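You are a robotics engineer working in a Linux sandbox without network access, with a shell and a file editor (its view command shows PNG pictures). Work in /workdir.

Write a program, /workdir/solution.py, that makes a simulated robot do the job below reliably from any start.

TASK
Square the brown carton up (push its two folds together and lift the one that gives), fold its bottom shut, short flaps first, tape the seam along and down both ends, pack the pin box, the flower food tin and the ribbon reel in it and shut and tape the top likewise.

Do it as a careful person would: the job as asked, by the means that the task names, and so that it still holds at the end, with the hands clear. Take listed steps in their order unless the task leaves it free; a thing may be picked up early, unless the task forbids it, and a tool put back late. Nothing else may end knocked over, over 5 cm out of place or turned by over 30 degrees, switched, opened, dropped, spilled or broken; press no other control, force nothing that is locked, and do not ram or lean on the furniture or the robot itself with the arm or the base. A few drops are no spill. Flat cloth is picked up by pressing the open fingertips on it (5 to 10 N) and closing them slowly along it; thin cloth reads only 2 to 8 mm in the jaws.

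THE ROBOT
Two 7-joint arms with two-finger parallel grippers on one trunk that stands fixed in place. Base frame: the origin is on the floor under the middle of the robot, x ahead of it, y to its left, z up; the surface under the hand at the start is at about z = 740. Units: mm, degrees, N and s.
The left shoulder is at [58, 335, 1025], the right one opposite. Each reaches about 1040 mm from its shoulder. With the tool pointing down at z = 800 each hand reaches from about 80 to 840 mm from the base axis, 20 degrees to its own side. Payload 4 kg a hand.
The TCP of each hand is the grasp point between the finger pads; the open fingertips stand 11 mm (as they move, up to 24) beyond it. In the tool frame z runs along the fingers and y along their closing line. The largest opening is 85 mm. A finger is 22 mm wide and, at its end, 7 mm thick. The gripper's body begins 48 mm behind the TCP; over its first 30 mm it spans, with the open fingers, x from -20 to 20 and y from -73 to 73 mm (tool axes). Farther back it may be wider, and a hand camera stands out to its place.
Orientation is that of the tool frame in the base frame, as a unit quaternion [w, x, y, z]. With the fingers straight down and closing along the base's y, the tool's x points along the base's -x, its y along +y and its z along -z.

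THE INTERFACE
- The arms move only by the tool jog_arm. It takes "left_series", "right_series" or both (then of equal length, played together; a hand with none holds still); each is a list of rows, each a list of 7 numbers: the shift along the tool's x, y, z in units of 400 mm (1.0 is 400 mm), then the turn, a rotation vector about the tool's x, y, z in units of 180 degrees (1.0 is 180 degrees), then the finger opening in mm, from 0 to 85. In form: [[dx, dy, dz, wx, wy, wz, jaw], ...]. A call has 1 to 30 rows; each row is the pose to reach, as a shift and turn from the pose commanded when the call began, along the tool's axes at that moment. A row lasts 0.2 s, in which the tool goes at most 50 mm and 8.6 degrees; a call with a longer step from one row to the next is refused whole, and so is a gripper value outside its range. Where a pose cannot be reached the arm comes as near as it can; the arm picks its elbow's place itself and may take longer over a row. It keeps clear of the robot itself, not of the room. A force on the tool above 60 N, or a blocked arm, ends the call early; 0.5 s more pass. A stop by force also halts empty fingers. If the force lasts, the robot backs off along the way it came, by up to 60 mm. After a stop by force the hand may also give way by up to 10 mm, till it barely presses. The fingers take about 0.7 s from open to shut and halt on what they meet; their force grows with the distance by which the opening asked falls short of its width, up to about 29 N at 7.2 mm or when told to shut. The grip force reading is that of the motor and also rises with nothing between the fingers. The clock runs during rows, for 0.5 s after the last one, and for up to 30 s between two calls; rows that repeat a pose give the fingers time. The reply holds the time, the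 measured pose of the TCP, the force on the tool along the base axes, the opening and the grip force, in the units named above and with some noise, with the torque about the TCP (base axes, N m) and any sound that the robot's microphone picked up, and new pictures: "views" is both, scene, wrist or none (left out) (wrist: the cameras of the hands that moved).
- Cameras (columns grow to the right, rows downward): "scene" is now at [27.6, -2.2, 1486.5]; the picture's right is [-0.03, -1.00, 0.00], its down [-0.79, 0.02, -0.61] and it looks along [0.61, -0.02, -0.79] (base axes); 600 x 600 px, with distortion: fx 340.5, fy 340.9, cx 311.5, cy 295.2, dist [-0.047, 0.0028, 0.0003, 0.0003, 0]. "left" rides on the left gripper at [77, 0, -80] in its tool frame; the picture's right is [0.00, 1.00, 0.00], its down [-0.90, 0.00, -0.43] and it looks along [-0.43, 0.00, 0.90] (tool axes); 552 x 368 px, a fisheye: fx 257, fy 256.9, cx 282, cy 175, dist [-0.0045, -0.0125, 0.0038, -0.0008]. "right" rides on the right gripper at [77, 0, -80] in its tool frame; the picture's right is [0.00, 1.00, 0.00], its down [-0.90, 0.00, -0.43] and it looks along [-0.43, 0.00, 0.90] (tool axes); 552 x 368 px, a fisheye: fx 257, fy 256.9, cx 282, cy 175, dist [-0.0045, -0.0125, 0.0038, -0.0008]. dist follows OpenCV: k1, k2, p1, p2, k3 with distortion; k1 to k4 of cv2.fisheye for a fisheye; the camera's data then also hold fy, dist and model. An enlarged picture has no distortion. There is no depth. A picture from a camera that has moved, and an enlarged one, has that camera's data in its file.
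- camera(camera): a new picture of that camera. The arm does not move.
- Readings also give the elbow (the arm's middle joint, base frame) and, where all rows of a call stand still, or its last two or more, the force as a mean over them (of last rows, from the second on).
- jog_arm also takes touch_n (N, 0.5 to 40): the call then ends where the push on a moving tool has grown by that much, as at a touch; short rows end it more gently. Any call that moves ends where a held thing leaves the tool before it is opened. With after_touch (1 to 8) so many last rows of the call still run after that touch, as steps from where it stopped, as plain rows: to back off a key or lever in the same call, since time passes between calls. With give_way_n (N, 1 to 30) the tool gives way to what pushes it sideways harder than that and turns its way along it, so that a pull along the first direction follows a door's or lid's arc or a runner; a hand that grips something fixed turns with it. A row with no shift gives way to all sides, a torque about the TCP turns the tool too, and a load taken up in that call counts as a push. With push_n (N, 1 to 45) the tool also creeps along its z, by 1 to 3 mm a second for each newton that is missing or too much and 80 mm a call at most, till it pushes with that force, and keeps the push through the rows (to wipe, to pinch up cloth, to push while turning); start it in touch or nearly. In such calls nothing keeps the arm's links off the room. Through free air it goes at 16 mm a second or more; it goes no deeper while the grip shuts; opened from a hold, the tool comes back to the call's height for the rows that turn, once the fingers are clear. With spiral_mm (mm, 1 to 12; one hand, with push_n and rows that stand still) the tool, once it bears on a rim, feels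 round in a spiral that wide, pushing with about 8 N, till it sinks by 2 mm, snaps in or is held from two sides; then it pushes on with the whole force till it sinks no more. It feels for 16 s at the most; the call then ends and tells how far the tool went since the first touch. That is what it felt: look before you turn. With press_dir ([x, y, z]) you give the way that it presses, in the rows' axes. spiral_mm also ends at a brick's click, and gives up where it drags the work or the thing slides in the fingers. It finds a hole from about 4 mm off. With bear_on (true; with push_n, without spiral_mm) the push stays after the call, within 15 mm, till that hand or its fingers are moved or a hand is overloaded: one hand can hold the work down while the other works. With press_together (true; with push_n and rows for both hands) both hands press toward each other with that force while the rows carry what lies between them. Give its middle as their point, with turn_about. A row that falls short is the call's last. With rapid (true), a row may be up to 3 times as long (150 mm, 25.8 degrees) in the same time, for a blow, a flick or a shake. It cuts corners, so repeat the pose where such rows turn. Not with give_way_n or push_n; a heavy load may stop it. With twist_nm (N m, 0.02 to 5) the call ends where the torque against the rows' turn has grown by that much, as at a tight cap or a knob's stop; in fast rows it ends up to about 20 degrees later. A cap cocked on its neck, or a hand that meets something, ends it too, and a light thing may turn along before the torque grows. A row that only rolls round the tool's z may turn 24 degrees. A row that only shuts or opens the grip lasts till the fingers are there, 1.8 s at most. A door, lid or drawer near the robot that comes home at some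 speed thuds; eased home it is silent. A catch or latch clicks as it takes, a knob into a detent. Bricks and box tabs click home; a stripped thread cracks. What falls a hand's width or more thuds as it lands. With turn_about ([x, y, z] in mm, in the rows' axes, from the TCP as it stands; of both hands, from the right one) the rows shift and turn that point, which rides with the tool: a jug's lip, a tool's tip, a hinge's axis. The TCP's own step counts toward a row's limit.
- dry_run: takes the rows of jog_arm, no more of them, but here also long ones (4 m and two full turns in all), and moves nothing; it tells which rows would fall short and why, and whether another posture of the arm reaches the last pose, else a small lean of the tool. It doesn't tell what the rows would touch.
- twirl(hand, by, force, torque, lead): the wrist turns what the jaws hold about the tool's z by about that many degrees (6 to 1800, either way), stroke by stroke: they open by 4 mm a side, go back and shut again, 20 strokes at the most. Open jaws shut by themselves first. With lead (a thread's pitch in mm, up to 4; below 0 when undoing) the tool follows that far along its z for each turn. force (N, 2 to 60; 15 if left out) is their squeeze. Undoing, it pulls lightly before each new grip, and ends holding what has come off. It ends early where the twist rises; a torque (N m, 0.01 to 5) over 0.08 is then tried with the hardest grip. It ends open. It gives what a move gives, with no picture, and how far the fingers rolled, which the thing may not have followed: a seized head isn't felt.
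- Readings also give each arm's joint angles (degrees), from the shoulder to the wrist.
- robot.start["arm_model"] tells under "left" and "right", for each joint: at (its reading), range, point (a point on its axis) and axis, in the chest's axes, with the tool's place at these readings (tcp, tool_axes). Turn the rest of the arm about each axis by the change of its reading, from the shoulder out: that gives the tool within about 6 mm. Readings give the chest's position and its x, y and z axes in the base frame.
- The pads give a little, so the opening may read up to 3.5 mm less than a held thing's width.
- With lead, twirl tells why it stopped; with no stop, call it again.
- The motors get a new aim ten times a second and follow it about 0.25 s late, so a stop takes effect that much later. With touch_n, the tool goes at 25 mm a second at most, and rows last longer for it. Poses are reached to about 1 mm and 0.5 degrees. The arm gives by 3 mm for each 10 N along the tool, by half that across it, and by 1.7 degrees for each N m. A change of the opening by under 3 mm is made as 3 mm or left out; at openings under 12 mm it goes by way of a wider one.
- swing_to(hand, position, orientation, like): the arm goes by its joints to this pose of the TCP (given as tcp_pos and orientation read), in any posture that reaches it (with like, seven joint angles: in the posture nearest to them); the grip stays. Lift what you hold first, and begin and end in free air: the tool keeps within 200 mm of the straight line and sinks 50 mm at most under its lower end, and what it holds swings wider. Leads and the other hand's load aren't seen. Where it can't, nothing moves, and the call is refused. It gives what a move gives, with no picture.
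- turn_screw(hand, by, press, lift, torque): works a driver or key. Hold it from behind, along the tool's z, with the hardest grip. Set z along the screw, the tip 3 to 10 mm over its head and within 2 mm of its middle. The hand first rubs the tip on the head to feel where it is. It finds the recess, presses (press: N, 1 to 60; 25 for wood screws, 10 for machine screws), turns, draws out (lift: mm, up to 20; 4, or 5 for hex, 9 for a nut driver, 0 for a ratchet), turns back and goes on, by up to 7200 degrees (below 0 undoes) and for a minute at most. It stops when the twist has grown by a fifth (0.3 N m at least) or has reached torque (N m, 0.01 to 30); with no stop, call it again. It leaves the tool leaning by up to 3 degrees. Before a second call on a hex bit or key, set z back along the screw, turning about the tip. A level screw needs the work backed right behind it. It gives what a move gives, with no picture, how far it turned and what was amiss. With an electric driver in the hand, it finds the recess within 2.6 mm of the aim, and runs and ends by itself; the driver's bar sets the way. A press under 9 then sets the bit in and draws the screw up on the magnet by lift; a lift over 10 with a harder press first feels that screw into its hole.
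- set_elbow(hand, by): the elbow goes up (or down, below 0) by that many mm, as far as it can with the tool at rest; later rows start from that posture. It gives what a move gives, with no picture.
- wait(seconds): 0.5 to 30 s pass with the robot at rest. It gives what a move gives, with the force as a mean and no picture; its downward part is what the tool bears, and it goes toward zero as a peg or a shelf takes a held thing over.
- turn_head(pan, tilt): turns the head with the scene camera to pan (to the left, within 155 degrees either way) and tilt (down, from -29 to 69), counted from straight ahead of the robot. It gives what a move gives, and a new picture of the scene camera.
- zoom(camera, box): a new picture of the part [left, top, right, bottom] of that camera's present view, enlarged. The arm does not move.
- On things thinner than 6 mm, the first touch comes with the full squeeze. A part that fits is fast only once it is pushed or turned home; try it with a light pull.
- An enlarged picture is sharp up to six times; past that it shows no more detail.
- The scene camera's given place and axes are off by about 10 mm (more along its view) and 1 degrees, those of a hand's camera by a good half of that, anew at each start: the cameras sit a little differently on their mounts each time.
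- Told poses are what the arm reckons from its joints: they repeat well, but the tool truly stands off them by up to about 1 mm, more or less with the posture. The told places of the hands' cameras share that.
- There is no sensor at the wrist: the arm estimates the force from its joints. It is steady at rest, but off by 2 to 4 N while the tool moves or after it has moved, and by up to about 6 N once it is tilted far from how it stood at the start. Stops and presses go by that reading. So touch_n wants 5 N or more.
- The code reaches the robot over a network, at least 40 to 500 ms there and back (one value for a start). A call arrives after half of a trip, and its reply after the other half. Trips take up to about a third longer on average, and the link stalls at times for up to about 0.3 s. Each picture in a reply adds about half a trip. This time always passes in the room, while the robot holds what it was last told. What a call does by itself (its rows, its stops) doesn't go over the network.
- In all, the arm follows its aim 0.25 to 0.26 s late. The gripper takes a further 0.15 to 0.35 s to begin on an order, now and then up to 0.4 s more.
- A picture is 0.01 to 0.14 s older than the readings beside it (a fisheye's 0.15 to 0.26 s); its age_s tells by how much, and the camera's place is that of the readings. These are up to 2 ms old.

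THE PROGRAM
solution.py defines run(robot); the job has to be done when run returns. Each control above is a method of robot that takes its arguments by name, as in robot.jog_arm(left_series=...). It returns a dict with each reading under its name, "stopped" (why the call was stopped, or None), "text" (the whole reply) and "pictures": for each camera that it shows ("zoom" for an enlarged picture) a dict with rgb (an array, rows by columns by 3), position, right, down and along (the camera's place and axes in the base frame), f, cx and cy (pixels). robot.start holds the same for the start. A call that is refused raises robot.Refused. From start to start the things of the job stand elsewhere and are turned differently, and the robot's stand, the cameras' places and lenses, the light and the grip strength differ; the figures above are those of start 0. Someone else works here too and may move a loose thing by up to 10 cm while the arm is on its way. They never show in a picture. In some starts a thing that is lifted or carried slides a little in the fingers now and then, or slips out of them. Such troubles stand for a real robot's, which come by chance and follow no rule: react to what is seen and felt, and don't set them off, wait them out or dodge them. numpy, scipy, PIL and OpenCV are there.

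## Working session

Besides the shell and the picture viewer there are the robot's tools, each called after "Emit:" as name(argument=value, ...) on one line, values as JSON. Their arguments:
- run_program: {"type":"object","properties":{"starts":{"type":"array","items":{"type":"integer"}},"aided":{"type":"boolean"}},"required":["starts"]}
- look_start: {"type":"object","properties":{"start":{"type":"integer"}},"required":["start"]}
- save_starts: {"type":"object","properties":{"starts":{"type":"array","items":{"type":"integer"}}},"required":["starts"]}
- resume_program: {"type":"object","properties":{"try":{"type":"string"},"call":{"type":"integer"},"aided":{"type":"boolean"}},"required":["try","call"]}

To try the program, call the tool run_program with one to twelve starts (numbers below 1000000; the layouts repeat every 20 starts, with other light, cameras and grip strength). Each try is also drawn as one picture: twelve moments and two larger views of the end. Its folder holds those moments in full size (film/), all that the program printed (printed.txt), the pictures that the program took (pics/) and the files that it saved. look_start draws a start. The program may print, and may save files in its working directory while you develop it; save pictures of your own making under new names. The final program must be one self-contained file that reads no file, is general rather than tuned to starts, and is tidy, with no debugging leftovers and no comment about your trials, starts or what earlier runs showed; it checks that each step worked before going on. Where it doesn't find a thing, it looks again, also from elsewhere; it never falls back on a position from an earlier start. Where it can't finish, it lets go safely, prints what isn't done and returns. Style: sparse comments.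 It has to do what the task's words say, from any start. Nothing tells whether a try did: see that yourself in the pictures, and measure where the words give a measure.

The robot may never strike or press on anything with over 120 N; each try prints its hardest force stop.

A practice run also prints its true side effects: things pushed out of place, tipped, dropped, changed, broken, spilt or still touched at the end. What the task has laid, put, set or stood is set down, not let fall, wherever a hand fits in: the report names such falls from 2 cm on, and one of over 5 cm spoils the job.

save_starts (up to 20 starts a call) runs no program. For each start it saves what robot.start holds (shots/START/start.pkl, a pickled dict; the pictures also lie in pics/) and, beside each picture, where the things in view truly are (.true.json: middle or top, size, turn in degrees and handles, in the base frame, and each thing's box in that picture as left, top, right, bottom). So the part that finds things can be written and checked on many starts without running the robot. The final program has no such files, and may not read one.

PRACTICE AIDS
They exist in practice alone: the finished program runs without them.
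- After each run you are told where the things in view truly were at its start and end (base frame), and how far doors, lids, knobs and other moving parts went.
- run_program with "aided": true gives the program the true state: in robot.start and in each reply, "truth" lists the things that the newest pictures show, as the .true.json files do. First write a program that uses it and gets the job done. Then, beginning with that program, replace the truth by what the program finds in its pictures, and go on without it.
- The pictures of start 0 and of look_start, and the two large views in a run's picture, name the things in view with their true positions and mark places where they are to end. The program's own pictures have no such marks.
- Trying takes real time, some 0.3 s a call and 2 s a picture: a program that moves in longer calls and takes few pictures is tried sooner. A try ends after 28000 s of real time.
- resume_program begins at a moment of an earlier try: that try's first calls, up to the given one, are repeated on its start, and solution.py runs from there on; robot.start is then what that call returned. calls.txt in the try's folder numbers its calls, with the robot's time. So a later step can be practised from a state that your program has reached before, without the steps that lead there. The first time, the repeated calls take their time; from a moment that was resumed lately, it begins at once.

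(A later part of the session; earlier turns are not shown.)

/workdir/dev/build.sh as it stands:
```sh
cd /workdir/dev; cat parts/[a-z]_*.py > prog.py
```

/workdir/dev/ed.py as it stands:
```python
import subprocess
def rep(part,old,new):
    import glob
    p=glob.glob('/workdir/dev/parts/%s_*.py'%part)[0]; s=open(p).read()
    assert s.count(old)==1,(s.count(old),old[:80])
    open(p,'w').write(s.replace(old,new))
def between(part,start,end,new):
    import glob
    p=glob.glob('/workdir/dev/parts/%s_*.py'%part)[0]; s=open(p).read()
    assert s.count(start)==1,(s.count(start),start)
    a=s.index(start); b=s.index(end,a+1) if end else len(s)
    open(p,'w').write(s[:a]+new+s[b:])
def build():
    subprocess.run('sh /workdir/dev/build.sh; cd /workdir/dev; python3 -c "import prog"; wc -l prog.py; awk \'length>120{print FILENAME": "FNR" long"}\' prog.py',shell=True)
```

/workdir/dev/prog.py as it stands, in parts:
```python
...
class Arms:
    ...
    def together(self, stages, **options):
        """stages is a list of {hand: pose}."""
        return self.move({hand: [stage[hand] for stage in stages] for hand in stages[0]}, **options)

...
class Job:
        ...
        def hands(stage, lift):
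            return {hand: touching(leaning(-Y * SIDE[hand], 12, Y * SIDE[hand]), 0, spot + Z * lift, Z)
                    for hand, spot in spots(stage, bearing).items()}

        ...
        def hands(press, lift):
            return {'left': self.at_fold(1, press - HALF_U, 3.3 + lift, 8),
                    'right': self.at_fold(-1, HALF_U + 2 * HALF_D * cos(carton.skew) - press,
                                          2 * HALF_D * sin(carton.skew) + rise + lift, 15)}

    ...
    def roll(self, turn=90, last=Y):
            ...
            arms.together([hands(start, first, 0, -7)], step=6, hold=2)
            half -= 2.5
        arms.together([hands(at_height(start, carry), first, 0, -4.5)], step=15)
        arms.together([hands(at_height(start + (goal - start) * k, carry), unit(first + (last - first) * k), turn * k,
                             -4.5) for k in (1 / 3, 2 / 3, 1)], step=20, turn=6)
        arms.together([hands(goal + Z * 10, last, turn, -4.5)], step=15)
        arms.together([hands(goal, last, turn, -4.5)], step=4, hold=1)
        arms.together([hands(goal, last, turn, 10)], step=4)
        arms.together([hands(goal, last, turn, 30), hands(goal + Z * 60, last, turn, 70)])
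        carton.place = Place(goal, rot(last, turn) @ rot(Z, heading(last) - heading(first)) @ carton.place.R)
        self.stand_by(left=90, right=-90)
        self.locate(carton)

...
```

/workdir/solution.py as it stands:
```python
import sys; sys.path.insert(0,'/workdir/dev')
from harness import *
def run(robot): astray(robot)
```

View /workdir/m.png

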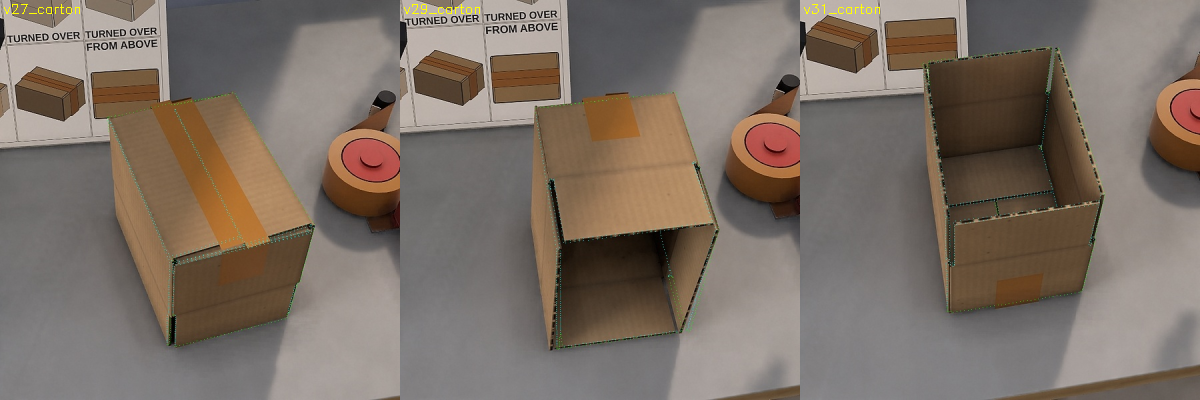

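```bash
cd /workdir/dev; python3 - <<'EOF'
from ed import *
rep('f',"arms.together([hands(goal, last, turn, 30), hands(goal + Z * 60, last, turn, 70)])","arms.together([hands(goal + Z * 35, last, turn, 14), hands(goal + Z * 70, last, turn, 70)])")
build()
EOF
cd /workdir; cp dev/prog.py solution.py; cp dev/prog.py dev/prog_084.py
```

```text
1759 prog.py
```

Emit:
run_program(starts=[146,153,141,144,147,149,152,157,159])

```text
start 146: the program ran to its end; ended at 815 s after 356 calls; force stops 0; side effects: none; picture: runs/084_start146/film.png
truly, at the start (base frame, mm): brown carton middle [445.0, 37.0, 742.0], turned -86.0 degrees; pin box middle [654.0, 214.0, 754.0], turned 95.0 degrees; brown carton inside top [401.0, 35.0, 813.0], turned -86.0 degrees; flower food tin middle [455.0, 216.0, 760.0], turned -168.0 degrees; ribbon reel middle [576.0, 236.0, 755.0], turned -167.0 degrees; brown carton back wall middle [454.0, -102.0, 751.0], turned to 178.0 degrees (shut 90.0, open 0.0); brown carton back top flap middle [540.0, -97.0, 751.0], turned to 0.0 degrees (shut 90.0, open 0.0); brown carton back bottom flap middle [367.0, -108.0, 751.0], turned to 0.0 degrees (shut 90.0, open 0.0); brown carton left wall middle [443.0, 67.0, 748.0], turned to 2.0 degrees (shut 90.0, open 0.0); brown carton front top flap middle [531.0, 43.0, 742.0], turned to 0.0 degrees (shut 90.0, open 0.0); brown carton front bottom flap middle [359.0, 32.0, 742.0], turned to 0.0 degrees (shut 90.0, open 0.0); brown carton left top flap middle [525.0, 73.0, 748.0], turned to 0.0 degrees (shut 90.0, open 0.0); brown carton left bottom flap middle [361.0, 62.0, 748.0], turned to 0.0 degrees (shut 90.0, open 0.0); red tape gun middle [565.0, -380.0, 769.0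], turned 0.0 degrees; carton leaflet middle [832.0, 67.0, 873.0], turned -94.0 degrees; taped posy middle [519.0, 726.0, 795.0], turned 90.0 degrees
truly, at the end (base frame, mm): brown carton middle [525.0, -205.0, 792.0], turned -170.0 degrees; pin box middle [452.0, -146.0, 761.0], turned -170.0 degrees; brown carton inside top [513.0, -134.0, 748.0], turned -170.0 degrees; flower food tin middle [520.0, -134.0, 765.0], turned -159.0 degrees; ribbon reel middle [581.0, -125.0, 762.0], turned -158.0 degrees; orange napkin middle [424.0, -613.0, 760.0], its own corners [[450.0, -638.0, 745.0], [498.0, -679.0, 751.0], [360.0, -636.0, 753.0], [357.0, -545.0, 744.0]], 16% lying open; red tape gun middle [553.0, -381.0, 769.0], turned 2.0 degrees; square dish middle [432.0, -610.0, 755.0], turned -90.0 degrees; brown carton front top flap middle [519.0, -170.0, 843.0], turned to 90.3 degrees (shut 90.0, open 0.0); brown carton right top flap middle [444.0, -145.0, 839.0], turned to 90.0 degrees (shut 90.0, open 0.0); red rose middle [624.0, -565.0, 754.0], turned -63.0 degrees; brown carton right wall middle [409.0, -152.0, 792.0], turned to 87.3 degrees (shut 90.0, open 0.0); brown carton back top flap middle [500.0, -100.0, 843.0], turned to 90.4 degrees (shut 90.0, open 0.0); brown carton left top flap middle [575.0, -125.0, 839.0], turned to 90.2 degrees (shut 90.0, open 0.0); red rose middle [624.0, -645.0, 754.0], turned -63.0 degrees; brown carton front bottom flap middle [519.0, -170.0, 742.0], turned to 90.0 degrees (shut 90.0, open 0.0)
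truly, parts that move: brown carton back wall turns from 90 (shut) to 0 (open) degrees: 178 at the start, 45 to 178 on the way, 92.7 at the end; brown carton back top flap turns from 90 (shut) to 0 (open) degrees: 0 at the start, -0.6 to 90.4 on the way, 90.4 at the end; brown carton back bottom flap turns from 90 (shut) to 0 (open) degrees: 0 at the start, 0 to 90.4 on the way, 90 at the end; brown carton left wall turns from 90 (shut) to 0 (open) degrees: 2 at the start, 2 to 135 on the way, 87.3 at the end; brown carton front top flap turns from 90 (shut) to 0 (open) degrees: 0 at the start, 0 to 90.3 on the way, 90.3 at the end; brown carton front bottom flap turns from 90 (shut) to 0 (open) degrees: 0 at the start, 0 to 90.4 on the way, 90 at the end; brown carton left top flap turns from 90 (shut) to 0 (open) degrees: 0 at the start, 0 to 149.3 on the way, 90.2 at the end; brown carton left bottom flap turns from 90 (shut) to 0 (open) degrees: 0 at the start, 0 to 150.1 on the way, 89.7 at the end
Done: the carton is packed and taped shut.

start 153: the program ran to its end; ended at 864 s after 373 calls; force stops 0; side effects: none; picture: runs/084_start153/film.png
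truly, at the start (base frame, mm): pin box middle [368.0, 156.0, 754.0], turned -93.0 degrees; brown carton inside top [472.0, -142.0, 813.0], turned 6.0 degrees; flower food tin middle [541.0, 117.0, 760.0], turned 106.0 degrees; ribbon reel middle [456.0, 149.0, 755.0], turned -159.0 degrees; brown carton left bottom flap middle [446.0, -183.0, 748.0], turned to 0.0 degrees (shut 90.0, open 0.0); brown carton front bottom flap middle [477.0, -183.0, 742.0], turned to 0.0 degrees (shut 90.0, open 0.0); brown carton back bottom flap middle [616.0, -168.0, 751.0], turned to 0.0 degrees (shut 90.0, open 0.0); brown carton left wall middle [437.0, -101.0, 748.0], turned to 2.0 degrees (shut 90.0, open 0.0); brown carton back wall middle [606.0, -82.0, 751.0], turned to 178.0 degrees (shut 90.0, open 0.0); red tape gun middle [536.0, -392.0, 769.0], turned -5.0 degrees; brown carton left top flap middle [428.0, -19.0, 748.0], turned to 0.0 degrees (shut 90.0, open 0.0); brown carton front top flap middle [458.0, -12.0, 742.0], turned to 0.0 degrees (shut 90.0, open 0.0); brown carton back top flap middle [597.0, 4.0, 751.0], turned to 0.0 degrees (shut 90.0, open 0.0); carton leaflet middle [811.0, -71.0, 873.0], turned -83.0 degrees
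truly, at the end (base frame, mm): brown carton middle [504.0, -206.0, 792.0], turned -170.0 degrees; pin box middle [431.0, -146.0, 761.0], turned -170.0 degrees; brown carton inside top [492.0, -135.0, 748.0], turned -170.0 degrees; flower food tin middle [499.0, -133.0, 765.0], turned 115.0 degrees; ribbon reel middle [557.0, -123.0, 762.0], turned -150.0 degrees; red tape gun middle [529.0, -394.0, 769.0], turned -4.0 degrees; orange napkin middle [424.0, -663.0, 760.0], its own corners [[451.0, -688.0, 745.0], [498.0, -729.0, 751.0], [360.0, -686.0, 753.0], [357.0, -595.0, 744.0]], 16% lying open; brown carton front top flap middle [498.0, -171.0, 843.0], turned to 90.2 degrees (shut 90.0, open 0.0); square dish middle [432.0, -660.0, 755.0], turned -90.0 degrees; brown carton right top flap middle [423.0, -145.0, 838.0], turned to 91.6 degrees (shut 90.0, open 0.0); brown carton right wall middle [388.0, -153.0, 792.0], turned to 87.3 degrees (shut 90.0, open 0.0); brown carton left top flap middle [554.0, -126.0, 839.0], turned to 90.5 degrees (shut 90.0, open 0.0); red rose middle [624.0, -615.0, 754.0], turned -63.0 degrees; brown carton back top flap middle [479.0, -100.0, 843.0], turned to 90.4 degrees (shut 90.0, open 0.0); taped posy middle [519.0, 676.0, 795.0], turned 90.0 degrees; brown carton front bottom flap middle [498.0, -171.0, 742.0], turned to 90.0 degrees (shut 90.0, open 0.0)
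truly, parts that move: brown carton left bottom flap turns from 90 (shut) to 0 (open) degrees: 0 at the start, 0 to 151.8 on the way, 89.7 at the end; brown carton front bottom flap turns from 90 (shut) to 0 (open) degrees: 0 at the start, -0.2 to 90.3 on the way, 90 at the end; brown carton back bottom flap turns from 90 (shut) to 0 (open) degrees: 0 at the start, 0 to 90.4 on the way, 90 at the end; brown carton left wall turns from 90 (shut) to 0 (open) degrees: 2 at the start, 2 to 135 on the way, 87.3 at the end; brown carton back wall turns from 90 (shut) to 0 (open) degrees: 178 at the start, 45 to 178 on the way, 92.7 at the end; brown carton left top flap turns from 90 (shut) to 0 (open) degrees: 0 at the start, 0 to 147.4 on the way, 90.5 at the end; brown carton front top flap turns from 90 (shut) to 0 (open) degrees: 0 at the start, -0.1 to 90.4 on the way, 90.2 at the end; brown carton back top flap turns from 90 (shut) to 0 (open) degrees: 0 at the start, -0.9 to 90.4 on the way, 90.4 at the end
Done: the carton is packed and taped shut.

start 141: the program ran to its end; ended at 819 s after 348 calls; force stops 0; side effects: none; picture: runs/084_start141/film.png
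truly, at the start (base frame, mm): brown carton middle [632.0, -116.0, 742.0], turned -107.0 degrees; pin box middle [611.0, 165.0, 754.0], turned 25.0 degrees; brown carton inside top [589.0, -103.0, 813.0], turned -107.0 degrees; flower food tin middle [639.0, 52.0, 760.0], turned -78.0 degrees; ribbon reel middle [517.0, 134.0, 755.0], turned 102.0 degrees; brown carton back bottom flap middle [509.0, -225.0, 751.0], turned to 0.0 degrees (shut 90.0, open 0.0); brown carton back wall middle [591.0, -250.0, 751.0], turned to 178.0 degrees (shut 90.0, open 0.0); brown carton front bottom flap middle [549.0, -91.0, 742.0], turned to 0.0 degrees (shut 90.0, open 0.0); brown carton left bottom flap middle [562.0, -64.0, 748.0], turned to 0.0 degrees (shut 90.0, open 0.0); brown carton left wall middle [641.0, -87.0, 748.0], turned to 2.0 degrees (shut 90.0, open 0.0); brown carton back top flap middle [674.0, -275.0, 751.0], turned to 0.0 degrees (shut 90.0, open 0.0); brown carton front top flap middle [715.0, -141.0, 742.0], turned to 0.0 degrees (shut 90.0, open 0.0); brown carton left top flap middle [719.0, -111.0, 748.0], turned to 0.0 degrees (shut 90.0, open 0.0); red tape gun middle [583.0, -467.0, 769.0], turned 24.0 degrees; carton leaflet middle [890.0, -253.0, 873.0], turned -96.0 degrees
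truly, at the end (base frame, mm): brown carton middle [530.0, -205.0, 792.0], turned -170.0 degrees; pin box middle [457.0, -146.0, 761.0], turned 10.0 degrees; brown carton inside top [518.0, -134.0, 748.0], turned -170.0 degrees; flower food tin middle [525.0, -134.0, 765.0], turned -69.0 degrees; ribbon reel middle [584.0, -124.0, 762.0], turned 111.0 degrees; red tape gun middle [570.0, -475.0, 769.0], turned 25.0 degrees; brown carton front top flap middle [524.0, -170.0, 843.0], turned to 90.2 degrees (shut 90.0, open 0.0); brown carton right top flap middle [449.0, -145.0, 839.0], turned to 90.0 degrees (shut 90.0, open 0.0); orange napkin middle [474.0, -713.0, 760.0], its own corners [[501.0, -738.0, 745.0], [548.0, -779.0, 751.0], [410.0, -736.0, 753.0], [407.0, -645.0, 744.0]], 16% lying open; square dish middle [482.0, -710.0, 755.0], turned -90.0 degrees; brown carton right wall middle [414.0, -153.0, 792.0], turned to 87.2 degrees (shut 90.0, open 0.0); taped posy middle [569.0, 626.0, 795.0], turned 90.0 degrees; brown carton back top flap middle [505.0, -100.0, 843.0], turned to 90.3 degrees (shut 90.0, open 0.0); brown carton left top flap middle [580.0, -125.0, 839.0], turned to 90.1 degrees (shut 90.0, open 0.0); short dinner candle middle [637.0, 625.0, 810.0], turned 90.0 degrees; brown carton front bottom flap middle [524.0, -170.0, 742.0], turned to 90.0 degrees (shut 90.0, open 0.0)
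truly, parts that move: brown carton back bottom flap turns from 90 (shut) to 0 (open) degrees: 0 at the start, 0 to 90.3 on the way, 90 at the end; brown carton back wall turns from 90 (shut) to 0 (open) degrees: 178 at the start, 45 to 178 on the way, 92.8 at the end; brown carton front bottom flap turns from 90 (shut) to 0 (open) degrees: 0 at the start, -0.2 to 90.3 on the way, 90 at the end; brown carton left bottom flap turns from 90 (shut) to 0 (open) degrees: 0 at the start, 0 to 148.5 on the way, 89.7 at the end; brown carton left wall turns from 90 (shut) to 0 (open) degrees: 2 at the start, 2 to 135 on the way, 87.2 at the end; brown carton back top flap turns from 90 (shut) to 0 (open) degrees: 0 at the start, -0.9 to 90.4 on the way, 90.3 at the end; brown carton front top flap turns from 90 (shut) to 0 (open) degrees: 0 at the start, -0.3 to 90.3 on the way, 90.2 at the end; brown carton left top flap turns from 90 (shut) to 0 (open) degrees: 0 at the start, 0 to 145.4 on the way, 90.1 at the end
Done: the carton is packed and taped shut.

start 144: the program ran to its end; ended at 1382 s after 549 calls; force stops 0; side effects: none; picture: runs/084_start144/film.png
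truly, at the start (base frame, mm): brown carton middle [581.0, -60.0, 742.0], turned -106.0 degrees; pin box middle [610.0, 143.0, 754.0], turned 65.0 degrees; brown carton inside top [538.0, -48.0, 813.0], turned -106.0 degrees; flower food tin middle [467.0, 168.0, 760.0], turned -161.0 degrees; ribbon reel middle [742.0, 213.0, 755.0], turned -147.0 degrees; brown carton back wall middle [542.0, -195.0, 751.0], turned to 178.0 degrees (shut 90.0, open 0.0); brown carton back bottom flap middle [459.0, -171.0, 751.0], turned to 0.0 degrees (shut 90.0, open 0.0); brown carton back top flap middle [625.0, -219.0, 751.0], turned to 0.0 degrees (shut 90.0, open 0.0); red tape gun middle [565.0, -409.0, 769.0], turned 15.0 degrees; brown carton front bottom flap middle [498.0, -36.0, 742.0], turned to 0.0 degrees (shut 90.0, open 0.0); brown carton left wall middle [589.0, -31.0, 748.0], turned to 2.0 degrees (shut 90.0, open 0.0); brown carton left bottom flap middle [510.0, -9.0, 748.0], turned to 0.0 degrees (shut 90.0, open 0.0); brown carton front top flap middle [663.0, -84.0, 742.0], turned to 0.0 degrees (shut 90.0, open 0.0); brown carton left top flap middle [668.0, -54.0, 748.0], turned to 0.0 degrees (shut 90.0, open 0.0)
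truly, at the end (base frame, mm): brown carton middle [528.0, -205.0, 792.0], turned -170.0 degrees; pin box middle [456.0, -145.0, 761.0], turned 9.0 degrees; brown carton inside top [516.0, -135.0, 748.0], turned -170.0 degrees; flower food tin middle [525.0, -133.0, 766.0], turned -151.0 degrees; ribbon reel middle [584.0, -123.0, 762.0], turned -128.0 degrees; red tape gun middle [550.0, -416.0, 769.0], turned 17.0 degrees; orange napkin middle [474.0, -663.0, 760.0], its own corners [[501.0, -688.0, 745.0], [548.0, -729.0, 751.0], [410.0, -686.0, 753.0], [407.0, -595.0, 744.0]], 16% lying open; brown carton front top flap middle [522.0, -170.0, 843.0], turned to 90.2 degrees (shut 90.0, open 0.0); square dish middle [482.0, -660.0, 755.0], turned -90.0 degrees; brown carton right top flap middle [448.0, -145.0, 839.0], turned to 90.0 degrees (shut 90.0, open 0.0); brown carton right wall middle [413.0, -152.0, 792.0], turned to 87.5 degrees (shut 90.0, open 0.0); brown carton back top flap middle [504.0, -100.0, 843.0], turned to 90.3 degrees (shut 90.0, open 0.0); brown carton left top flap middle [579.0, -125.0, 839.0], turned to 90.2 degrees (shut 90.0, open 0.0); brown carton front bottom flap middle [522.0, -170.0, 742.0], turned to 90.0 degrees (shut 90.0, open 0.0); taped posy middle [569.0, 676.0, 795.0], turned 90.0 degrees; brown carton right bottom flap middle [448.0, -145.0, 745.0], turned to 89.7 degrees (shut 90.0, open 0.0)
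truly, parts that move: brown carton back wall turns from 90 (shut) to 0 (open) degrees: 178 at the start, 45 to 178 on the way, 92.5 at the end; brown carton back bottom flap turns from 90 (shut) to 0 (open) degrees: 0 at the start, 0 to 90.3 on the way, 90 at the end; brown carton back top flap turns from 90 (shut) to 0 (open) degrees: 0 at the start, -0.7 to 90.4 on the way, 90.3 at the end; brown carton front bottom flap turns from 90 (shut) to 0 (open) degrees: 0 at the start, 0 to 90.3 on the way, 90 at the end; brown carton left wall turns from 90 (shut) to 0 (open) degrees: 2 at the start, 2 to 135 on the way, 87.5 at the end; brown carton left bottom flap turns from 90 (shut) to 0 (open) degrees: 0 at the start, 0 to 149 on the way, 89.7 at the end; brown carton front top flap turns from 90 (shut) to 0 (open) degrees: 0 at the start, -0.2 to 90.3 on the way, 90.2 at the end; brown carton left top flap turns from 90 (shut) to 0 (open) degrees: 0 at the start, 0 to 149.5 on the way, 90.2 at the end
Trying to tape the bottom: it slipped out of the fingers
Trying to tape the bottom: it slipped out of the fingers
Trying to pack the ribbon reel: the ribbon reel is not in the fingers
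Trying to pack the ribbon reel: it slipped out of the fingers
Trying to tape the top: it slipped out of the fingers
Done: the carton is packed and taped shut.

start 147: the program ran to its end; ended at 833 s after 351 calls; force stops 0; side effects: none; picture: runs/084_start147/film.png
truly, at the start (base frame, mm): brown carton middle [461.0, -123.0, 742.0], turned -99.0 degrees; pin box middle [606.0, 138.0, 754.0], turned 51.0 degrees; brown carton inside top [417.0, -115.0, 813.0], turned -99.0 degrees; flower food tin middle [494.0, 133.0, 760.0], turned 37.0 degrees; ribbon reel middle [386.0, 126.0, 755.0], turned 124.0 degrees; brown carton back top flap middle [524.0, -275.0, 751.0], turned to 0.0 degrees (shut 90.0, open 0.0); brown carton back wall middle [438.0, -261.0, 751.0], turned to 178.0 degrees (shut 90.0, open 0.0); brown carton back bottom flap middle [353.0, -247.0, 751.0], turned to 0.0 degrees (shut 90.0, open 0.0); brown carton front top flap middle [546.0, -136.0, 742.0], turned to 0.0 degrees (shut 90.0, open 0.0); brown carton left top flap middle [547.0, -106.0, 748.0], turned to 0.0 degrees (shut 90.0, open 0.0); brown carton left wall middle [466.0, -93.0, 748.0], turned to 2.0 degrees (shut 90.0, open 0.0); brown carton front bottom flap middle [376.0, -109.0, 742.0], turned to 0.0 degrees (shut 90.0, open 0.0); brown carton left bottom flap middle [384.0, -79.0, 748.0], turned to 0.0 degrees (shut 90.0, open 0.0); red tape gun middle [554.0, -464.0, 769.0], turned 14.0 degrees; carton leaflet middle [787.0, -129.0, 873.0], turned -89.0 degrees
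truly, at the end (base frame, mm): brown carton middle [497.0, -207.0, 792.0], turned -170.0 degrees; pin box middle [424.0, -146.0, 761.0], turned 10.0 degrees; brown carton inside top [485.0, -136.0, 748.0], turned -170.0 degrees; flower food tin middle [494.0, -135.0, 765.0], turned 47.0 degrees; ribbon reel middle [554.0, -124.0, 762.0], turned 134.0 degrees; red tape gun middle [544.0, -469.0, 769.0], turned 14.0 degrees; brown carton front top flap middle [491.0, -172.0, 843.0], turned to 90.3 degrees (shut 90.0, open 0.0); brown carton right top flap middle [417.0, -146.0, 839.0], turned to 90.1 degrees (shut 90.0, open 0.0); orange napkin middle [424.0, -713.0, 760.0], its own corners [[450.0, -739.0, 745.0], [498.0, -779.0, 751.0], [360.0, -737.0, 753.0], [356.0, -645.0, 744.0]], 16% lying open; taped posy middle [519.0, 625.0, 795.0], turned 90.0 degrees; square dish middle [432.0, -710.0, 755.0], turned -90.0 degrees; brown carton right wall middle [382.0, -154.0, 792.0], turned to 87.3 degrees (shut 90.0, open 0.0); short dinner candle middle [587.0, 625.0, 810.0], turned 90.0 degrees; brown carton left top flap middle [548.0, -127.0, 839.0], turned to 90.3 degrees (shut 90.0, open 0.0); brown carton back top flap middle [473.0, -102.0, 843.0], turned to 90.4 degrees (shut 90.0, open 0.0); brown carton front bottom flap middle [491.0, -172.0, 742.0], turned to 90.0 degrees (shut 90.0, open 0.0)
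truly, parts that move: brown carton back top flap turns from 90 (shut) to 0 (open) degrees: 0 at the start, -1.3 to 90.4 on the way, 90.4 at the end; brown carton back wall turns from 90 (shut) to 0 (open) degrees: 178 at the start, 45 to 178 on the way, 92.7 at the end; brown carton back bottom flap turns from 90 (shut) to 0 (open) degrees: 0 at the start, 0 to 90.4 on the way, 90 at the end; brown carton front top flap turns from 90 (shut) to 0 (open) degrees: 0 at the start, -0.2 to 90.3 on the way, 90.3 at the end; brown carton left top flap turns from 90 (shut) to 0 (open) degrees: 0 at the start, 0 to 149.6 on the way, 90.3 at the end; brown carton left wall turns from 90 (shut) to 0 (open) degrees: 2 at the start, 2 to 135 on the way, 87.3 at the end; brown carton front bottom flap turns from 90 (shut) to 0 (open) degrees: 0 at the start, 0 to 90.3 on the way, 90 at the end; brown carton left bottom flap turns from 90 (shut) to 0 (open) degrees: 0 at the start, 0 to 150.1 on the way, 89.7 at the end
Done: the carton is packed and taped shut.

start 149: the program ran to its end; ended at 919 s after 366 calls; force stops 0; side effects: none; picture: runs/084_start149/film.png
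truly, at the start (base frame, mm): brown carton middle [482.0, -47.0, 742.0], turned -107.0 degrees; pin box middle [618.0, 125.0, 754.0], turned -50.0 degrees; brown carton inside top [439.0, -34.0, 813.0], turned -107.0 degrees; flower food tin middle [466.0, 131.0, 760.0], turned 83.0 degrees; ribbon reel middle [374.0, 197.0, 755.0], turned -62.0 degrees; brown carton back top flap middle [523.0, -206.0, 751.0], turned to 0.0 degrees (shut 90.0, open 0.0); brown carton back wall middle [440.0, -181.0, 751.0], turned to 178.0 degrees (shut 90.0, open 0.0); brown carton front top flap middle [564.0, -72.0, 742.0], turned to 0.0 degrees (shut 90.0, open 0.0); brown carton left top flap middle [569.0, -42.0, 748.0], turned to 0.0 degrees (shut 90.0, open 0.0); brown carton back bottom flap middle [358.0, -156.0, 751.0], turned to 0.0 degrees (shut 90.0, open 0.0); brown carton left wall middle [490.0, -18.0, 748.0], turned to 2.0 degrees (shut 90.0, open 0.0); brown carton front bottom flap middle [399.0, -22.0, 742.0], turned to 0.0 degrees (shut 90.0, open 0.0); brown carton left bottom flap middle [412.0, 6.0, 748.0], turned to 0.0 degrees (shut 90.0, open 0.0); red tape gun middle [499.0, -430.0, 769.0], turned 12.0 degrees; carton leaflet middle [845.0, -109.0, 873.0], turned -92.0 degrees; taped posy middle [519.0, 676.0, 795.0], turned 90.0 degrees
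truly, at the end (base frame, mm): brown carton middle [527.0, -207.0, 792.0], turned -171.0 degrees; pin box middle [456.0, -144.0, 761.0], turned 8.0 degrees; brown carton inside top [516.0, -136.0, 748.0], turned -171.0 degrees; flower food tin middle [524.0, -134.0, 765.0], turned 91.0 degrees; ribbon reel middle [579.0, -126.0, 762.0], turned -83.0 degrees; red tape gun middle [492.0, -431.0, 769.0], turned 13.0 degrees; orange napkin middle [424.0, -663.0, 760.0], its own corners [[451.0, -688.0, 745.0], [498.0, -729.0, 751.0], [360.0, -686.0, 753.0], [357.0, -595.0, 744.0]], 16% lying open; square dish middle [432.0, -660.0, 755.0], turned -90.0 degrees; brown carton front top flap middle [521.0, -171.0, 843.0], turned to 90.2 degrees (shut 90.0, open 0.0); brown carton right top flap middle [447.0, -145.0, 839.0], turned to 90.0 degrees (shut 90.0, open 0.0); brown carton right wall middle [412.0, -152.0, 792.0], turned to 87.5 degrees (shut 90.0, open 0.0); red rose middle [624.0, -615.0, 754.0], turned -63.0 degrees; brown carton back top flap middle [504.0, -101.0, 843.0], turned to 90.3 degrees (shut 90.0, open 0.0); brown carton left top flap middle [578.0, -127.0, 839.0], turned to 90.2 degrees (shut 90.0, open 0.0); taped posy middle [519.0, 676.0, 795.0], turned 90.0 degrees; brown carton front bottom flap middle [521.0, -171.0, 742.0], turned to 90.0 degrees (shut 90.0, open 0.0)
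truly, parts that move: brown carton back top flap turns from 90 (shut) to 0 (open) degrees: 0 at the start, -0.8 to 90.4 on the way, 90.3 at the end; brown carton back wall turns from 90 (shut) to 0 (open) degrees: 178 at the start, 45 to 178 on the way, 92.5 at the end; brown carton front top flap turns from 90 (shut) to 0 (open) degrees: 0 at the start, -0.3 to 90.3 on the way, 90.2 at the end; brown carton left top flap turns from 90 (shut) to 0 (open) degrees: 0 at the start, 0 to 146.9 on the way, 90.2 at the end; brown carton back bottom flap turns from 90 (shut) to 0 (open) degrees: 0 at the start, 0 to 90.4 on the way, 90 at the end; brown carton left wall turns from 90 (shut) to 0 (open) degrees: 2 at the start, 2 to 135 on the way, 87.5 at the end; brown carton front bottom flap turns from 90 (shut) to 0 (open) degrees: 0 at the start, 0 to 90.3 on the way, 90 at the end; brown carton left bottom flap turns from 90 (shut) to 0 (open) degrees: 0 at the start, 0 to 149.1 on the way, 89.7 at the end
Done: the carton is packed and taped shut.

start 152: the program ran to its end; ended at 887 s after 345 calls; force stops 0; side effects: none; picture: runs/084_start152/film.png
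truly, at the start (base frame, mm): brown carton middle [496.0, -136.0, 742.0], turned -103.0 degrees; pin box middle [633.0, 123.0, 754.0], turned 15.0 degrees; brown carton inside top [452.0, -126.0, 813.0], turned -103.0 degrees; flower food tin middle [606.0, 38.0, 760.0], turned 119.0 degrees; ribbon reel middle [482.0, 110.0, 755.0], turned -47.0 degrees; brown carton back top flap middle [549.0, -291.0, 751.0], turned to 0.0 degrees (shut 90.0, open 0.0); brown carton back wall middle [465.0, -272.0, 751.0], turned to 178.0 degrees (shut 90.0, open 0.0); brown carton front top flap middle [580.0, -155.0, 742.0], turned to 0.0 degrees (shut 90.0, open 0.0); brown carton back bottom flap middle [381.0, -253.0, 751.0], turned to 0.0 degrees (shut 90.0, open 0.0); brown carton left top flap middle [583.0, -125.0, 748.0], turned to 0.0 degrees (shut 90.0, open 0.0); red tape gun middle [574.0, -470.0, 769.0], turned 4.0 degrees; brown carton left wall middle [502.0, -106.0, 748.0], turned to 2.0 degrees (shut 90.0, open 0.0); brown carton front bottom flap middle [412.0, -117.0, 742.0], turned to 0.0 degrees (shut 90.0, open 0.0); brown carton left bottom flap middle [422.0, -88.0, 748.0], turned to 0.0 degrees (shut 90.0, open 0.0); carton leaflet middle [854.0, -72.0, 873.0], turned -82.0 degrees
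truly, at the end (base frame, mm): brown carton middle [531.0, -210.0, 792.0], turned -170.0 degrees; pin box middle [458.0, -150.0, 761.0], turned 10.0 degrees; brown carton inside top [519.0, -139.0, 748.0], turned -170.0 degrees; flower food tin middle [525.0, -137.0, 765.0], turned 126.0 degrees; ribbon reel middle [583.0, -129.0, 762.0], turned -37.0 degrees; red tape gun middle [562.0, -471.0, 769.0], turned 4.0 degrees; brown carton front top flap middle [525.0, -175.0, 843.0], turned to 90.2 degrees (shut 90.0, open 0.0); brown carton right top flap middle [450.0, -150.0, 839.0], turned to 90.0 degrees (shut 90.0, open 0.0); orange napkin middle [424.0, -713.0, 760.0], its own corners [[450.0, -739.0, 745.0], [498.0, -779.0, 751.0], [360.0, -737.0, 753.0], [356.0, -645.0, 744.0]], 16% lying open; taped posy middle [519.0, 625.0, 795.0], turned 90.0 degrees; square dish middle [432.0, -710.0, 755.0], turned -90.0 degrees; brown carton right wall middle [415.0, -157.0, 792.0], turned to 87.2 degrees (shut 90.0, open 0.0); short dinner candle middle [587.0, 625.0, 810.0], turned 90.0 degrees; brown carton back top flap middle [506.0, -105.0, 843.0], turned to 90.4 degrees (shut 90.0, open 0.0); brown carton left top flap middle [581.0, -130.0, 839.0], turned to 90.2 degrees (shut 90.0, open 0.0); brown carton front bottom flap middle [525.0, -175.0, 742.0], turned to 90.0 degrees (shut 90.0, open 0.0)
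truly, parts that move: brown carton back top flap turns from 90 (shut) to 0 (open) degrees: 0 at the start, -1.1 to 90.4 on the way, 90.4 at the end; brown carton back wall turns from 90 (shut) to 0 (open) degrees: 178 at the start, 45 to 178 on the way, 92.8 at the end; brown carton front top flap turns from 90 (shut) to 0 (open) degrees: 0 at the start, 0 to 90.3 on the way, 90.2 at the end; brown carton back bottom flap turns from 90 (shut) to 0 (open) degrees: 0 at the start, 0 to 90.4 on the way, 90 at the end; brown carton left top flap turns from 90 (shut) to 0 (open) degrees: 0 at the start, 0 to 146.6 on the way, 90.2 at the end; brown carton left wall turns from 90 (shut) to 0 (open) degrees: 2 at the start, 2 to 135 on the way, 87.2 at the end; brown carton front bottom flap turns from 90 (shut) to 0 (open) degrees: 0 at the start, -0.2 to 90.3 on the way, 90 at the end; brown carton left bottom flap turns from 90 (shut) to 0 (open) degrees: 0 at the start, 0 to 156.1 on the way, 89.7 at the end
Done: the carton is packed and taped shut.

start 157: the program ran to its end; ended at 882 s after 348 calls; force stops 0; side effects: none; picture: runs/084_start157/film.png
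truly, at the start (base frame, mm): brown carton middle [499.0, -101.0, 742.0], turned -78.0 degrees; pin box middle [734.0, -28.0, 754.0], turned 145.0 degrees; brown carton inside top [456.0, -110.0, 813.0], turned -78.0 degrees; flower food tin middle [517.0, 142.0, 760.0], turned 13.0 degrees; ribbon reel middle [649.0, 195.0, 755.0], turned 54.0 degrees; brown carton back wall middle [528.0, -238.0, 751.0], turned to 178.0 degrees (shut 90.0, open 0.0); brown carton back bottom flap middle [444.0, -256.0, 751.0], turned to 0.0 degrees (shut 90.0, open 0.0); brown carton back top flap middle [613.0, -220.0, 751.0], turned to 0.0 degrees (shut 90.0, open 0.0); brown carton front bottom flap middle [415.0, -119.0, 742.0], turned to 0.0 degrees (shut 90.0, open 0.0); brown carton left wall middle [493.0, -71.0, 748.0], turned to 2.0 degrees (shut 90.0, open 0.0); brown carton left bottom flap middle [412.0, -89.0, 748.0], turned to 0.0 degrees (shut 90.0, open 0.0); brown carton left top flap middle [574.0, -54.0, 748.0], turned to 0.0 degrees (shut 90.0, open 0.0); brown carton front top flap middle [584.0, -83.0, 742.0], turned to 0.0 degrees (shut 90.0, open 0.0); red tape gun middle [659.0, -468.0, 769.0], turned 3.0 degrees
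truly, at the end (base frame, mm): brown carton middle [526.0, -206.0, 792.0], turned -171.0 degrees; brown carton inside top [515.0, -135.0, 748.0], turned -171.0 degrees; flower food tin middle [524.0, -136.0, 765.0], turned 22.0 degrees; ribbon reel middle [583.0, -126.0, 762.0], turned 63.0 degrees; brown carton front top flap middle [520.0, -171.0, 843.0], turned to 90.3 degrees (shut 90.0, open 0.0); red tape gun middle [643.0, -473.0, 769.0], turned 2.0 degrees; brown carton right top flap middle [446.0, -145.0, 839.0], turned to 90.0 degrees (shut 90.0, open 0.0); orange napkin middle [474.0, -713.0, 760.0], its own corners [[501.0, -738.0, 745.0], [548.0, -779.0, 751.0], [410.0, -736.0, 753.0], [407.0, -645.0, 744.0]], 16% lying open; square dish middle [482.0, -710.0, 755.0], turned -90.0 degrees; brown carton right wall middle [411.0, -152.0, 792.0], turned to 87.3 degrees (shut 90.0, open 0.0); taped posy middle [569.0, 626.0, 795.0], turned 90.0 degrees; brown carton back top flap middle [503.0, -101.0, 843.0], turned to 90.3 degrees (shut 90.0, open 0.0); brown carton left top flap middle [577.0, -127.0, 839.0], turned to 90.1 degrees (shut 90.0, open 0.0); short dinner candle middle [637.0, 625.0, 810.0], turned 90.0 degrees; brown carton front bottom flap middle [520.0, -171.0, 742.0], turned to 90.0 degrees (shut 90.0, open 0.0); brown carton right bottom flap middle [446.0, -145.0, 745.0], turned to 89.7 degrees (shut 90.0, open 0.0)
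truly, parts that move: brown carton back wall turns from 90 (shut) to 0 (open) degrees: 178 at the start, 45 to 178 on the way, 92.7 at the end; brown carton back bottom flap turns from 90 (shut) to 0 (open) degrees: 0 at the start, 0 to 90.4 on the way, 90 at the end; brown carton back top flap turns from 90 (shut) to 0 (open) degrees: 0 at the start, -1.4 to 90.4 on the way, 90.3 at the end; brown carton front bottom flap turns from 90 (shut) to 0 (open) degrees: 0 at the start, 0 to 90.3 on the way, 90 at the end; brown carton left wall turns from 90 (shut) to 0 (open) degrees: 2 at the start, 2 to 135 on the way, 87.3 at the end; brown carton left bottom flap turns from 90 (shut) to 0 (open) degrees: 0 at the start, 0 to 149.9 on the way, 89.7 at the end; brown carton left top flap turns from 90 (shut) to 0 (open) degrees: 0 at the start, 0 to 149.5 on the way, 90.1 at the end; brown carton front top flap turns from 90 (shut) to 0 (open) degrees: 0 at the start, -0.5 to 90.3 on the way, 90.3 at the end
Done: the carton is packed and taped shut.

start 159: the program ran to its end; ended at 922 s after 384 calls; force stops 0; side effects: none; picture: runs/084_start159/film.png
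truly, at the start (base frame, mm): pin box middle [477.0, 153.0, 754.0], turned 134.0 degrees; brown carton inside top [622.0, -116.0, 813.0], turned 177.0 degrees; flower food tin middle [746.0, 60.0, 760.0], turned 12.0 degrees; ribbon reel middle [711.0, 145.0, 755.0], turned 110.0 degrees; brown carton back top flap middle [475.0, -239.0, 751.0], turned to 0.0 degrees (shut 90.0, open 0.0); brown carton back wall middle [480.0, -153.0, 751.0], turned to 178.0 degrees (shut 90.0, open 0.0); brown carton right wall middle [450.0, -151.0, 744.0], turned to 2.0 degrees (shut 90.0, open 0.0); brown carton front top flap middle [615.0, -246.0, 742.0], turned to 0.0 degrees (shut 90.0, open 0.0); brown carton left top flap middle [645.0, -244.0, 748.0], turned to 0.0 degrees (shut 90.0, open 0.0); red tape gun middle [576.0, -496.0, 769.0], turned 10.0 degrees; brown carton back bottom flap middle [485.0, -67.0, 751.0], turned to 0.0 degrees (shut 90.0, open 0.0); brown carton left wall middle [650.0, -162.0, 748.0], turned to 2.0 degrees (shut 90.0, open 0.0); brown carton front bottom flap middle [624.0, -74.0, 742.0], turned to 0.0 degrees (shut 90.0, open 0.0); brown carton left bottom flap middle [654.0, -80.0, 748.0], turned to 0.0 degrees (shut 90.0, open 0.0); taped posy middle [569.0, 576.0, 795.0], turned 90.0 degrees; short dinner candle middle [637.0, 575.0, 810.0], turned 90.0 degrees
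truly, at the end (base frame, mm): brown carton middle [528.0, -206.0, 792.0], turned -170.0 degrees; pin box middle [455.0, -145.0, 761.0], turned -170.0 degrees; brown carton inside top [516.0, -135.0, 748.0], turned -170.0 degrees; flower food tin middle [523.0, -134.0, 765.0], turned 50.0 degrees; ribbon reel middle [583.0, -122.0, 762.0], turned 125.0 degrees; red tape gun middle [573.0, -501.0, 769.0], turned 11.0 degrees; brown carton front top flap middle [522.0, -170.0, 843.0], turned to 90.2 degrees (shut 90.0, open 0.0); taped posy middle [569.0, 576.0, 795.0], turned 90.0 degrees; brown carton right top flap middle [447.0, -146.0, 839.0], turned to 90.0 degrees (shut 90.0, open 0.0); short dinner candle middle [637.0, 575.0, 810.0], turned 90.0 degrees; brown carton right wall middle [412.0, -154.0, 792.0], turned to 87.2 degrees (shut 90.0, open 0.0); brown carton back top flap middle [503.0, -101.0, 843.0], turned to 90.4 degrees (shut 90.0, open 0.0); brown carton left top flap middle [578.0, -125.0, 839.0], turned to 90.3 degrees (shut 90.0, open 0.0); orange napkin middle [474.0, -763.0, 760.0], its own corners [[501.0, -788.0, 745.0], [548.0, -829.0, 751.0], [410.0, -786.0, 753.0], [407.0, -695.0, 744.0]], 16% lying open; square dish middle [482.0, -760.0, 755.0], turned -90.0 degrees; candle holder block middle [637.0, 575.0, 755.0], turned -90.0 degrees
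truly, parts that move: brown carton back top flap turns from 90 (shut) to 0 (open) degrees: 0 at the start, -0.5 to 90.4 on the way, 90.4 at the end; brown carton back wall turns from 90 (shut) to 0 (open) degrees: 178 at the start, 45 to 178 on the way, 92.8 at the end; brown carton right wall turns from 90 (shut) to 0 (open) degrees: 2 at the start, 2 to 135 on the way, 87.2 at the end; brown carton front top flap turns from 90 (shut) to 0 (open) degrees: 0 at the start, -0.2 to 90.3 on the way, 90.2 at the end; brown carton left top flap turns from 90 (shut) to 0 (open) degrees: 0 at the start, 0 to 148.5 on the way, 90.3 at the end; brown carton back bottom flap turns from 90 (shut) to 0 (open) degrees: 0 at the start, 0 to 90.4 on the way, 90 at the end; brown carton left wall turns from 90 (shut) to 0 (open) degrees: 2 at the start, 2 to 135 on the way, 87.2 at the end; brown carton front bottom flap turns from 90 (shut) to 0 (open) degrees: 0 at the start, 0 to 90.4 on the way, 90 at the end
Trying to pack the flower food tin: it slipped out of the fingers
Done: the carton is packed and taped shut.
```

View /workdir/runs/084_start157/film.png

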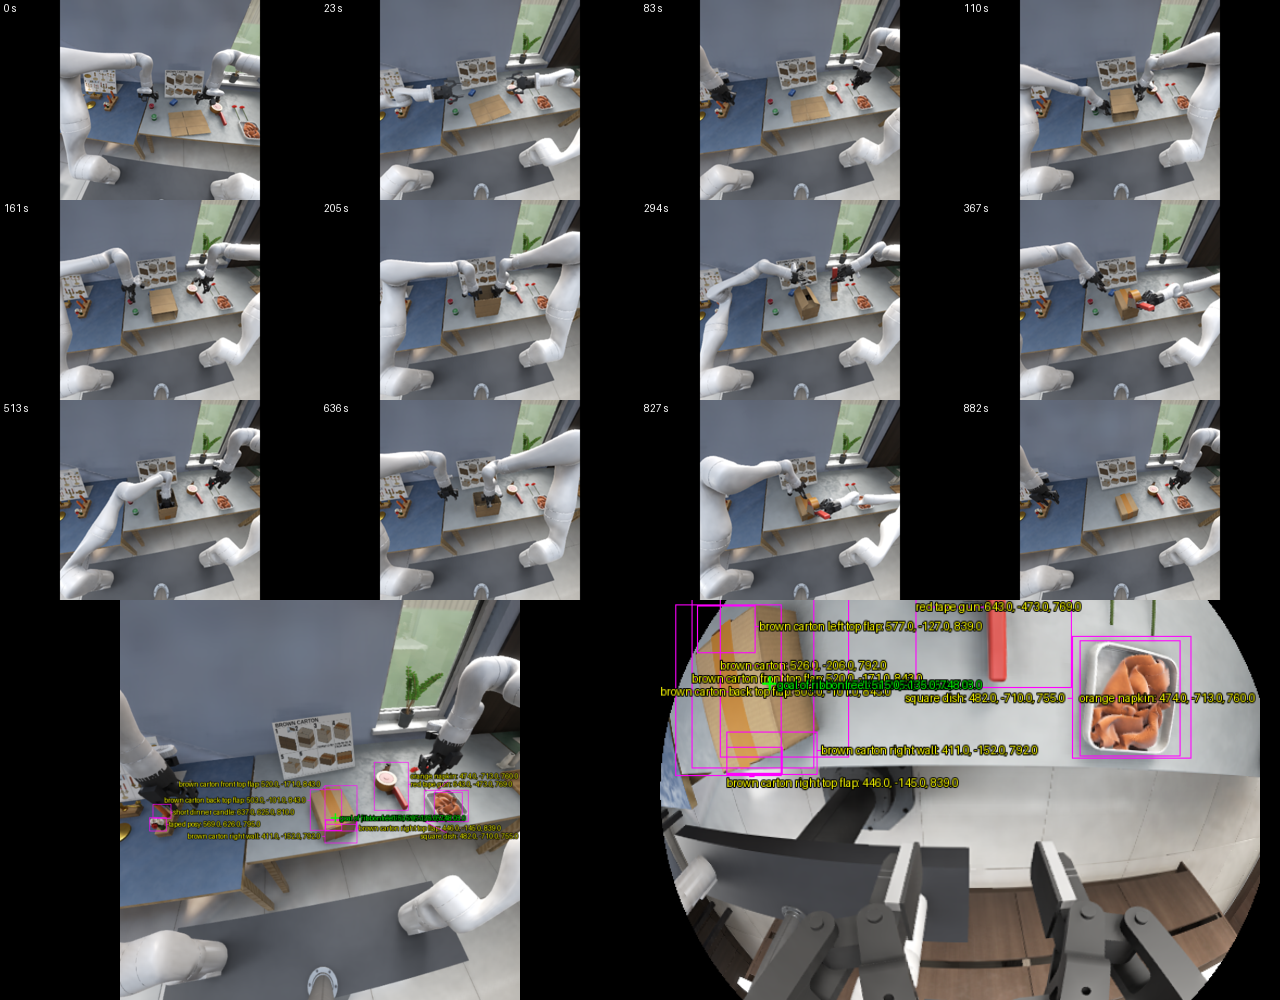

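```bash
cd /workdir; ls runs/084_start157/pics | tail -8; ls runs/084_start157/pics | wc -l; ls runs/084_start157/film; cat dev/mont.py; grep -n zoom runs/084_start157/calls.txt | tail -32 | tr '\n' ' '
```

```text
337_zoom.json
337_zoom.png
351_zoom.json
351_zoom.png
354_zoom.json
354_zoom.png
396_zoom.json
396_zoom.png
112
00_0s.png
01_23s.png
02_83s.png
03_110s.png
04_161s.png
05_205s.png
06_294s.png
07_367s.png
08_513s.png
09_636s.png
10_827s.png
11_882s.png
import sys,cv2,numpy as np
def mont(files,cols,w,out='/workdir/m.png',label=True):
    ims=[]
    for f in files:
        im=cv2.imread(f) if isinstance(f,str) else f
        im=cv2.resize(im,(w,int(im.shape[0]*w/im.shape[1])),interpolation=cv2.INTER_AREA if im.shape[1]>w else cv2.INTER_CUBIC)
        if label and isinstance(f,str): cv2.putText(im,f.split('/')[-1][:-4],(3,13),0,.45,(0,255,255),1)
        ims.append(im)
    rows=[]
    for i in range(0,len(ims),cols):
        r=ims[i:i+cols]; H=max(x.shape[0] for x in r)
        r=[np.pad(x,((0,H-x.shape[0]),(0,0),(0,0))) for x in r]; r+=[np.zeros_like(r[0])]*(cols-len(r))
        rows.append(np.hstack(r))
    cv2.imwrite(out,np.vstack(rows))
if __name__=='__main__': mont(sys.argv[3:],int(sys.argv[1]),int(sys.argv[2]))
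88:88 242.6 s zoom 91:91 251.0 s zoom 98:98 265.5 s zoom 101:101 273.1 s zoom 114:114 303.9 s zoom 117:117 309.0 s zoom 156:156 419.5 s zoom 159:159 428.0 s zoom 169:169 448.5 s zoom 172:172 453.3 s zoom 182:182 472.7 s zoom 185:185 483.9 s zoom 192:192 496.0 s zoom 201:201 522.9 s zoom 206:206 538.4 s zoom 213:213 550.7 s zoom 222:222 571.5 s zoom 226:226 584.6 s zoom 233:233 598.8 s zoom 242:242 619.5 s zoom 247:247 625.8 s zoom 255:255 643.1 s zoom 259:259 650.9 s zoom 267:267 673.6 s zoom 271:271 681.0 s zoom 279:279 696.2 s zoom 282:282 705.2 s zoom 289:289 720.0 s zoom 292:292 728.4 s zoom 305:305 761.5 s zoom 308:308 766.8 s zoom 347:347 877.9 s zoom 
```

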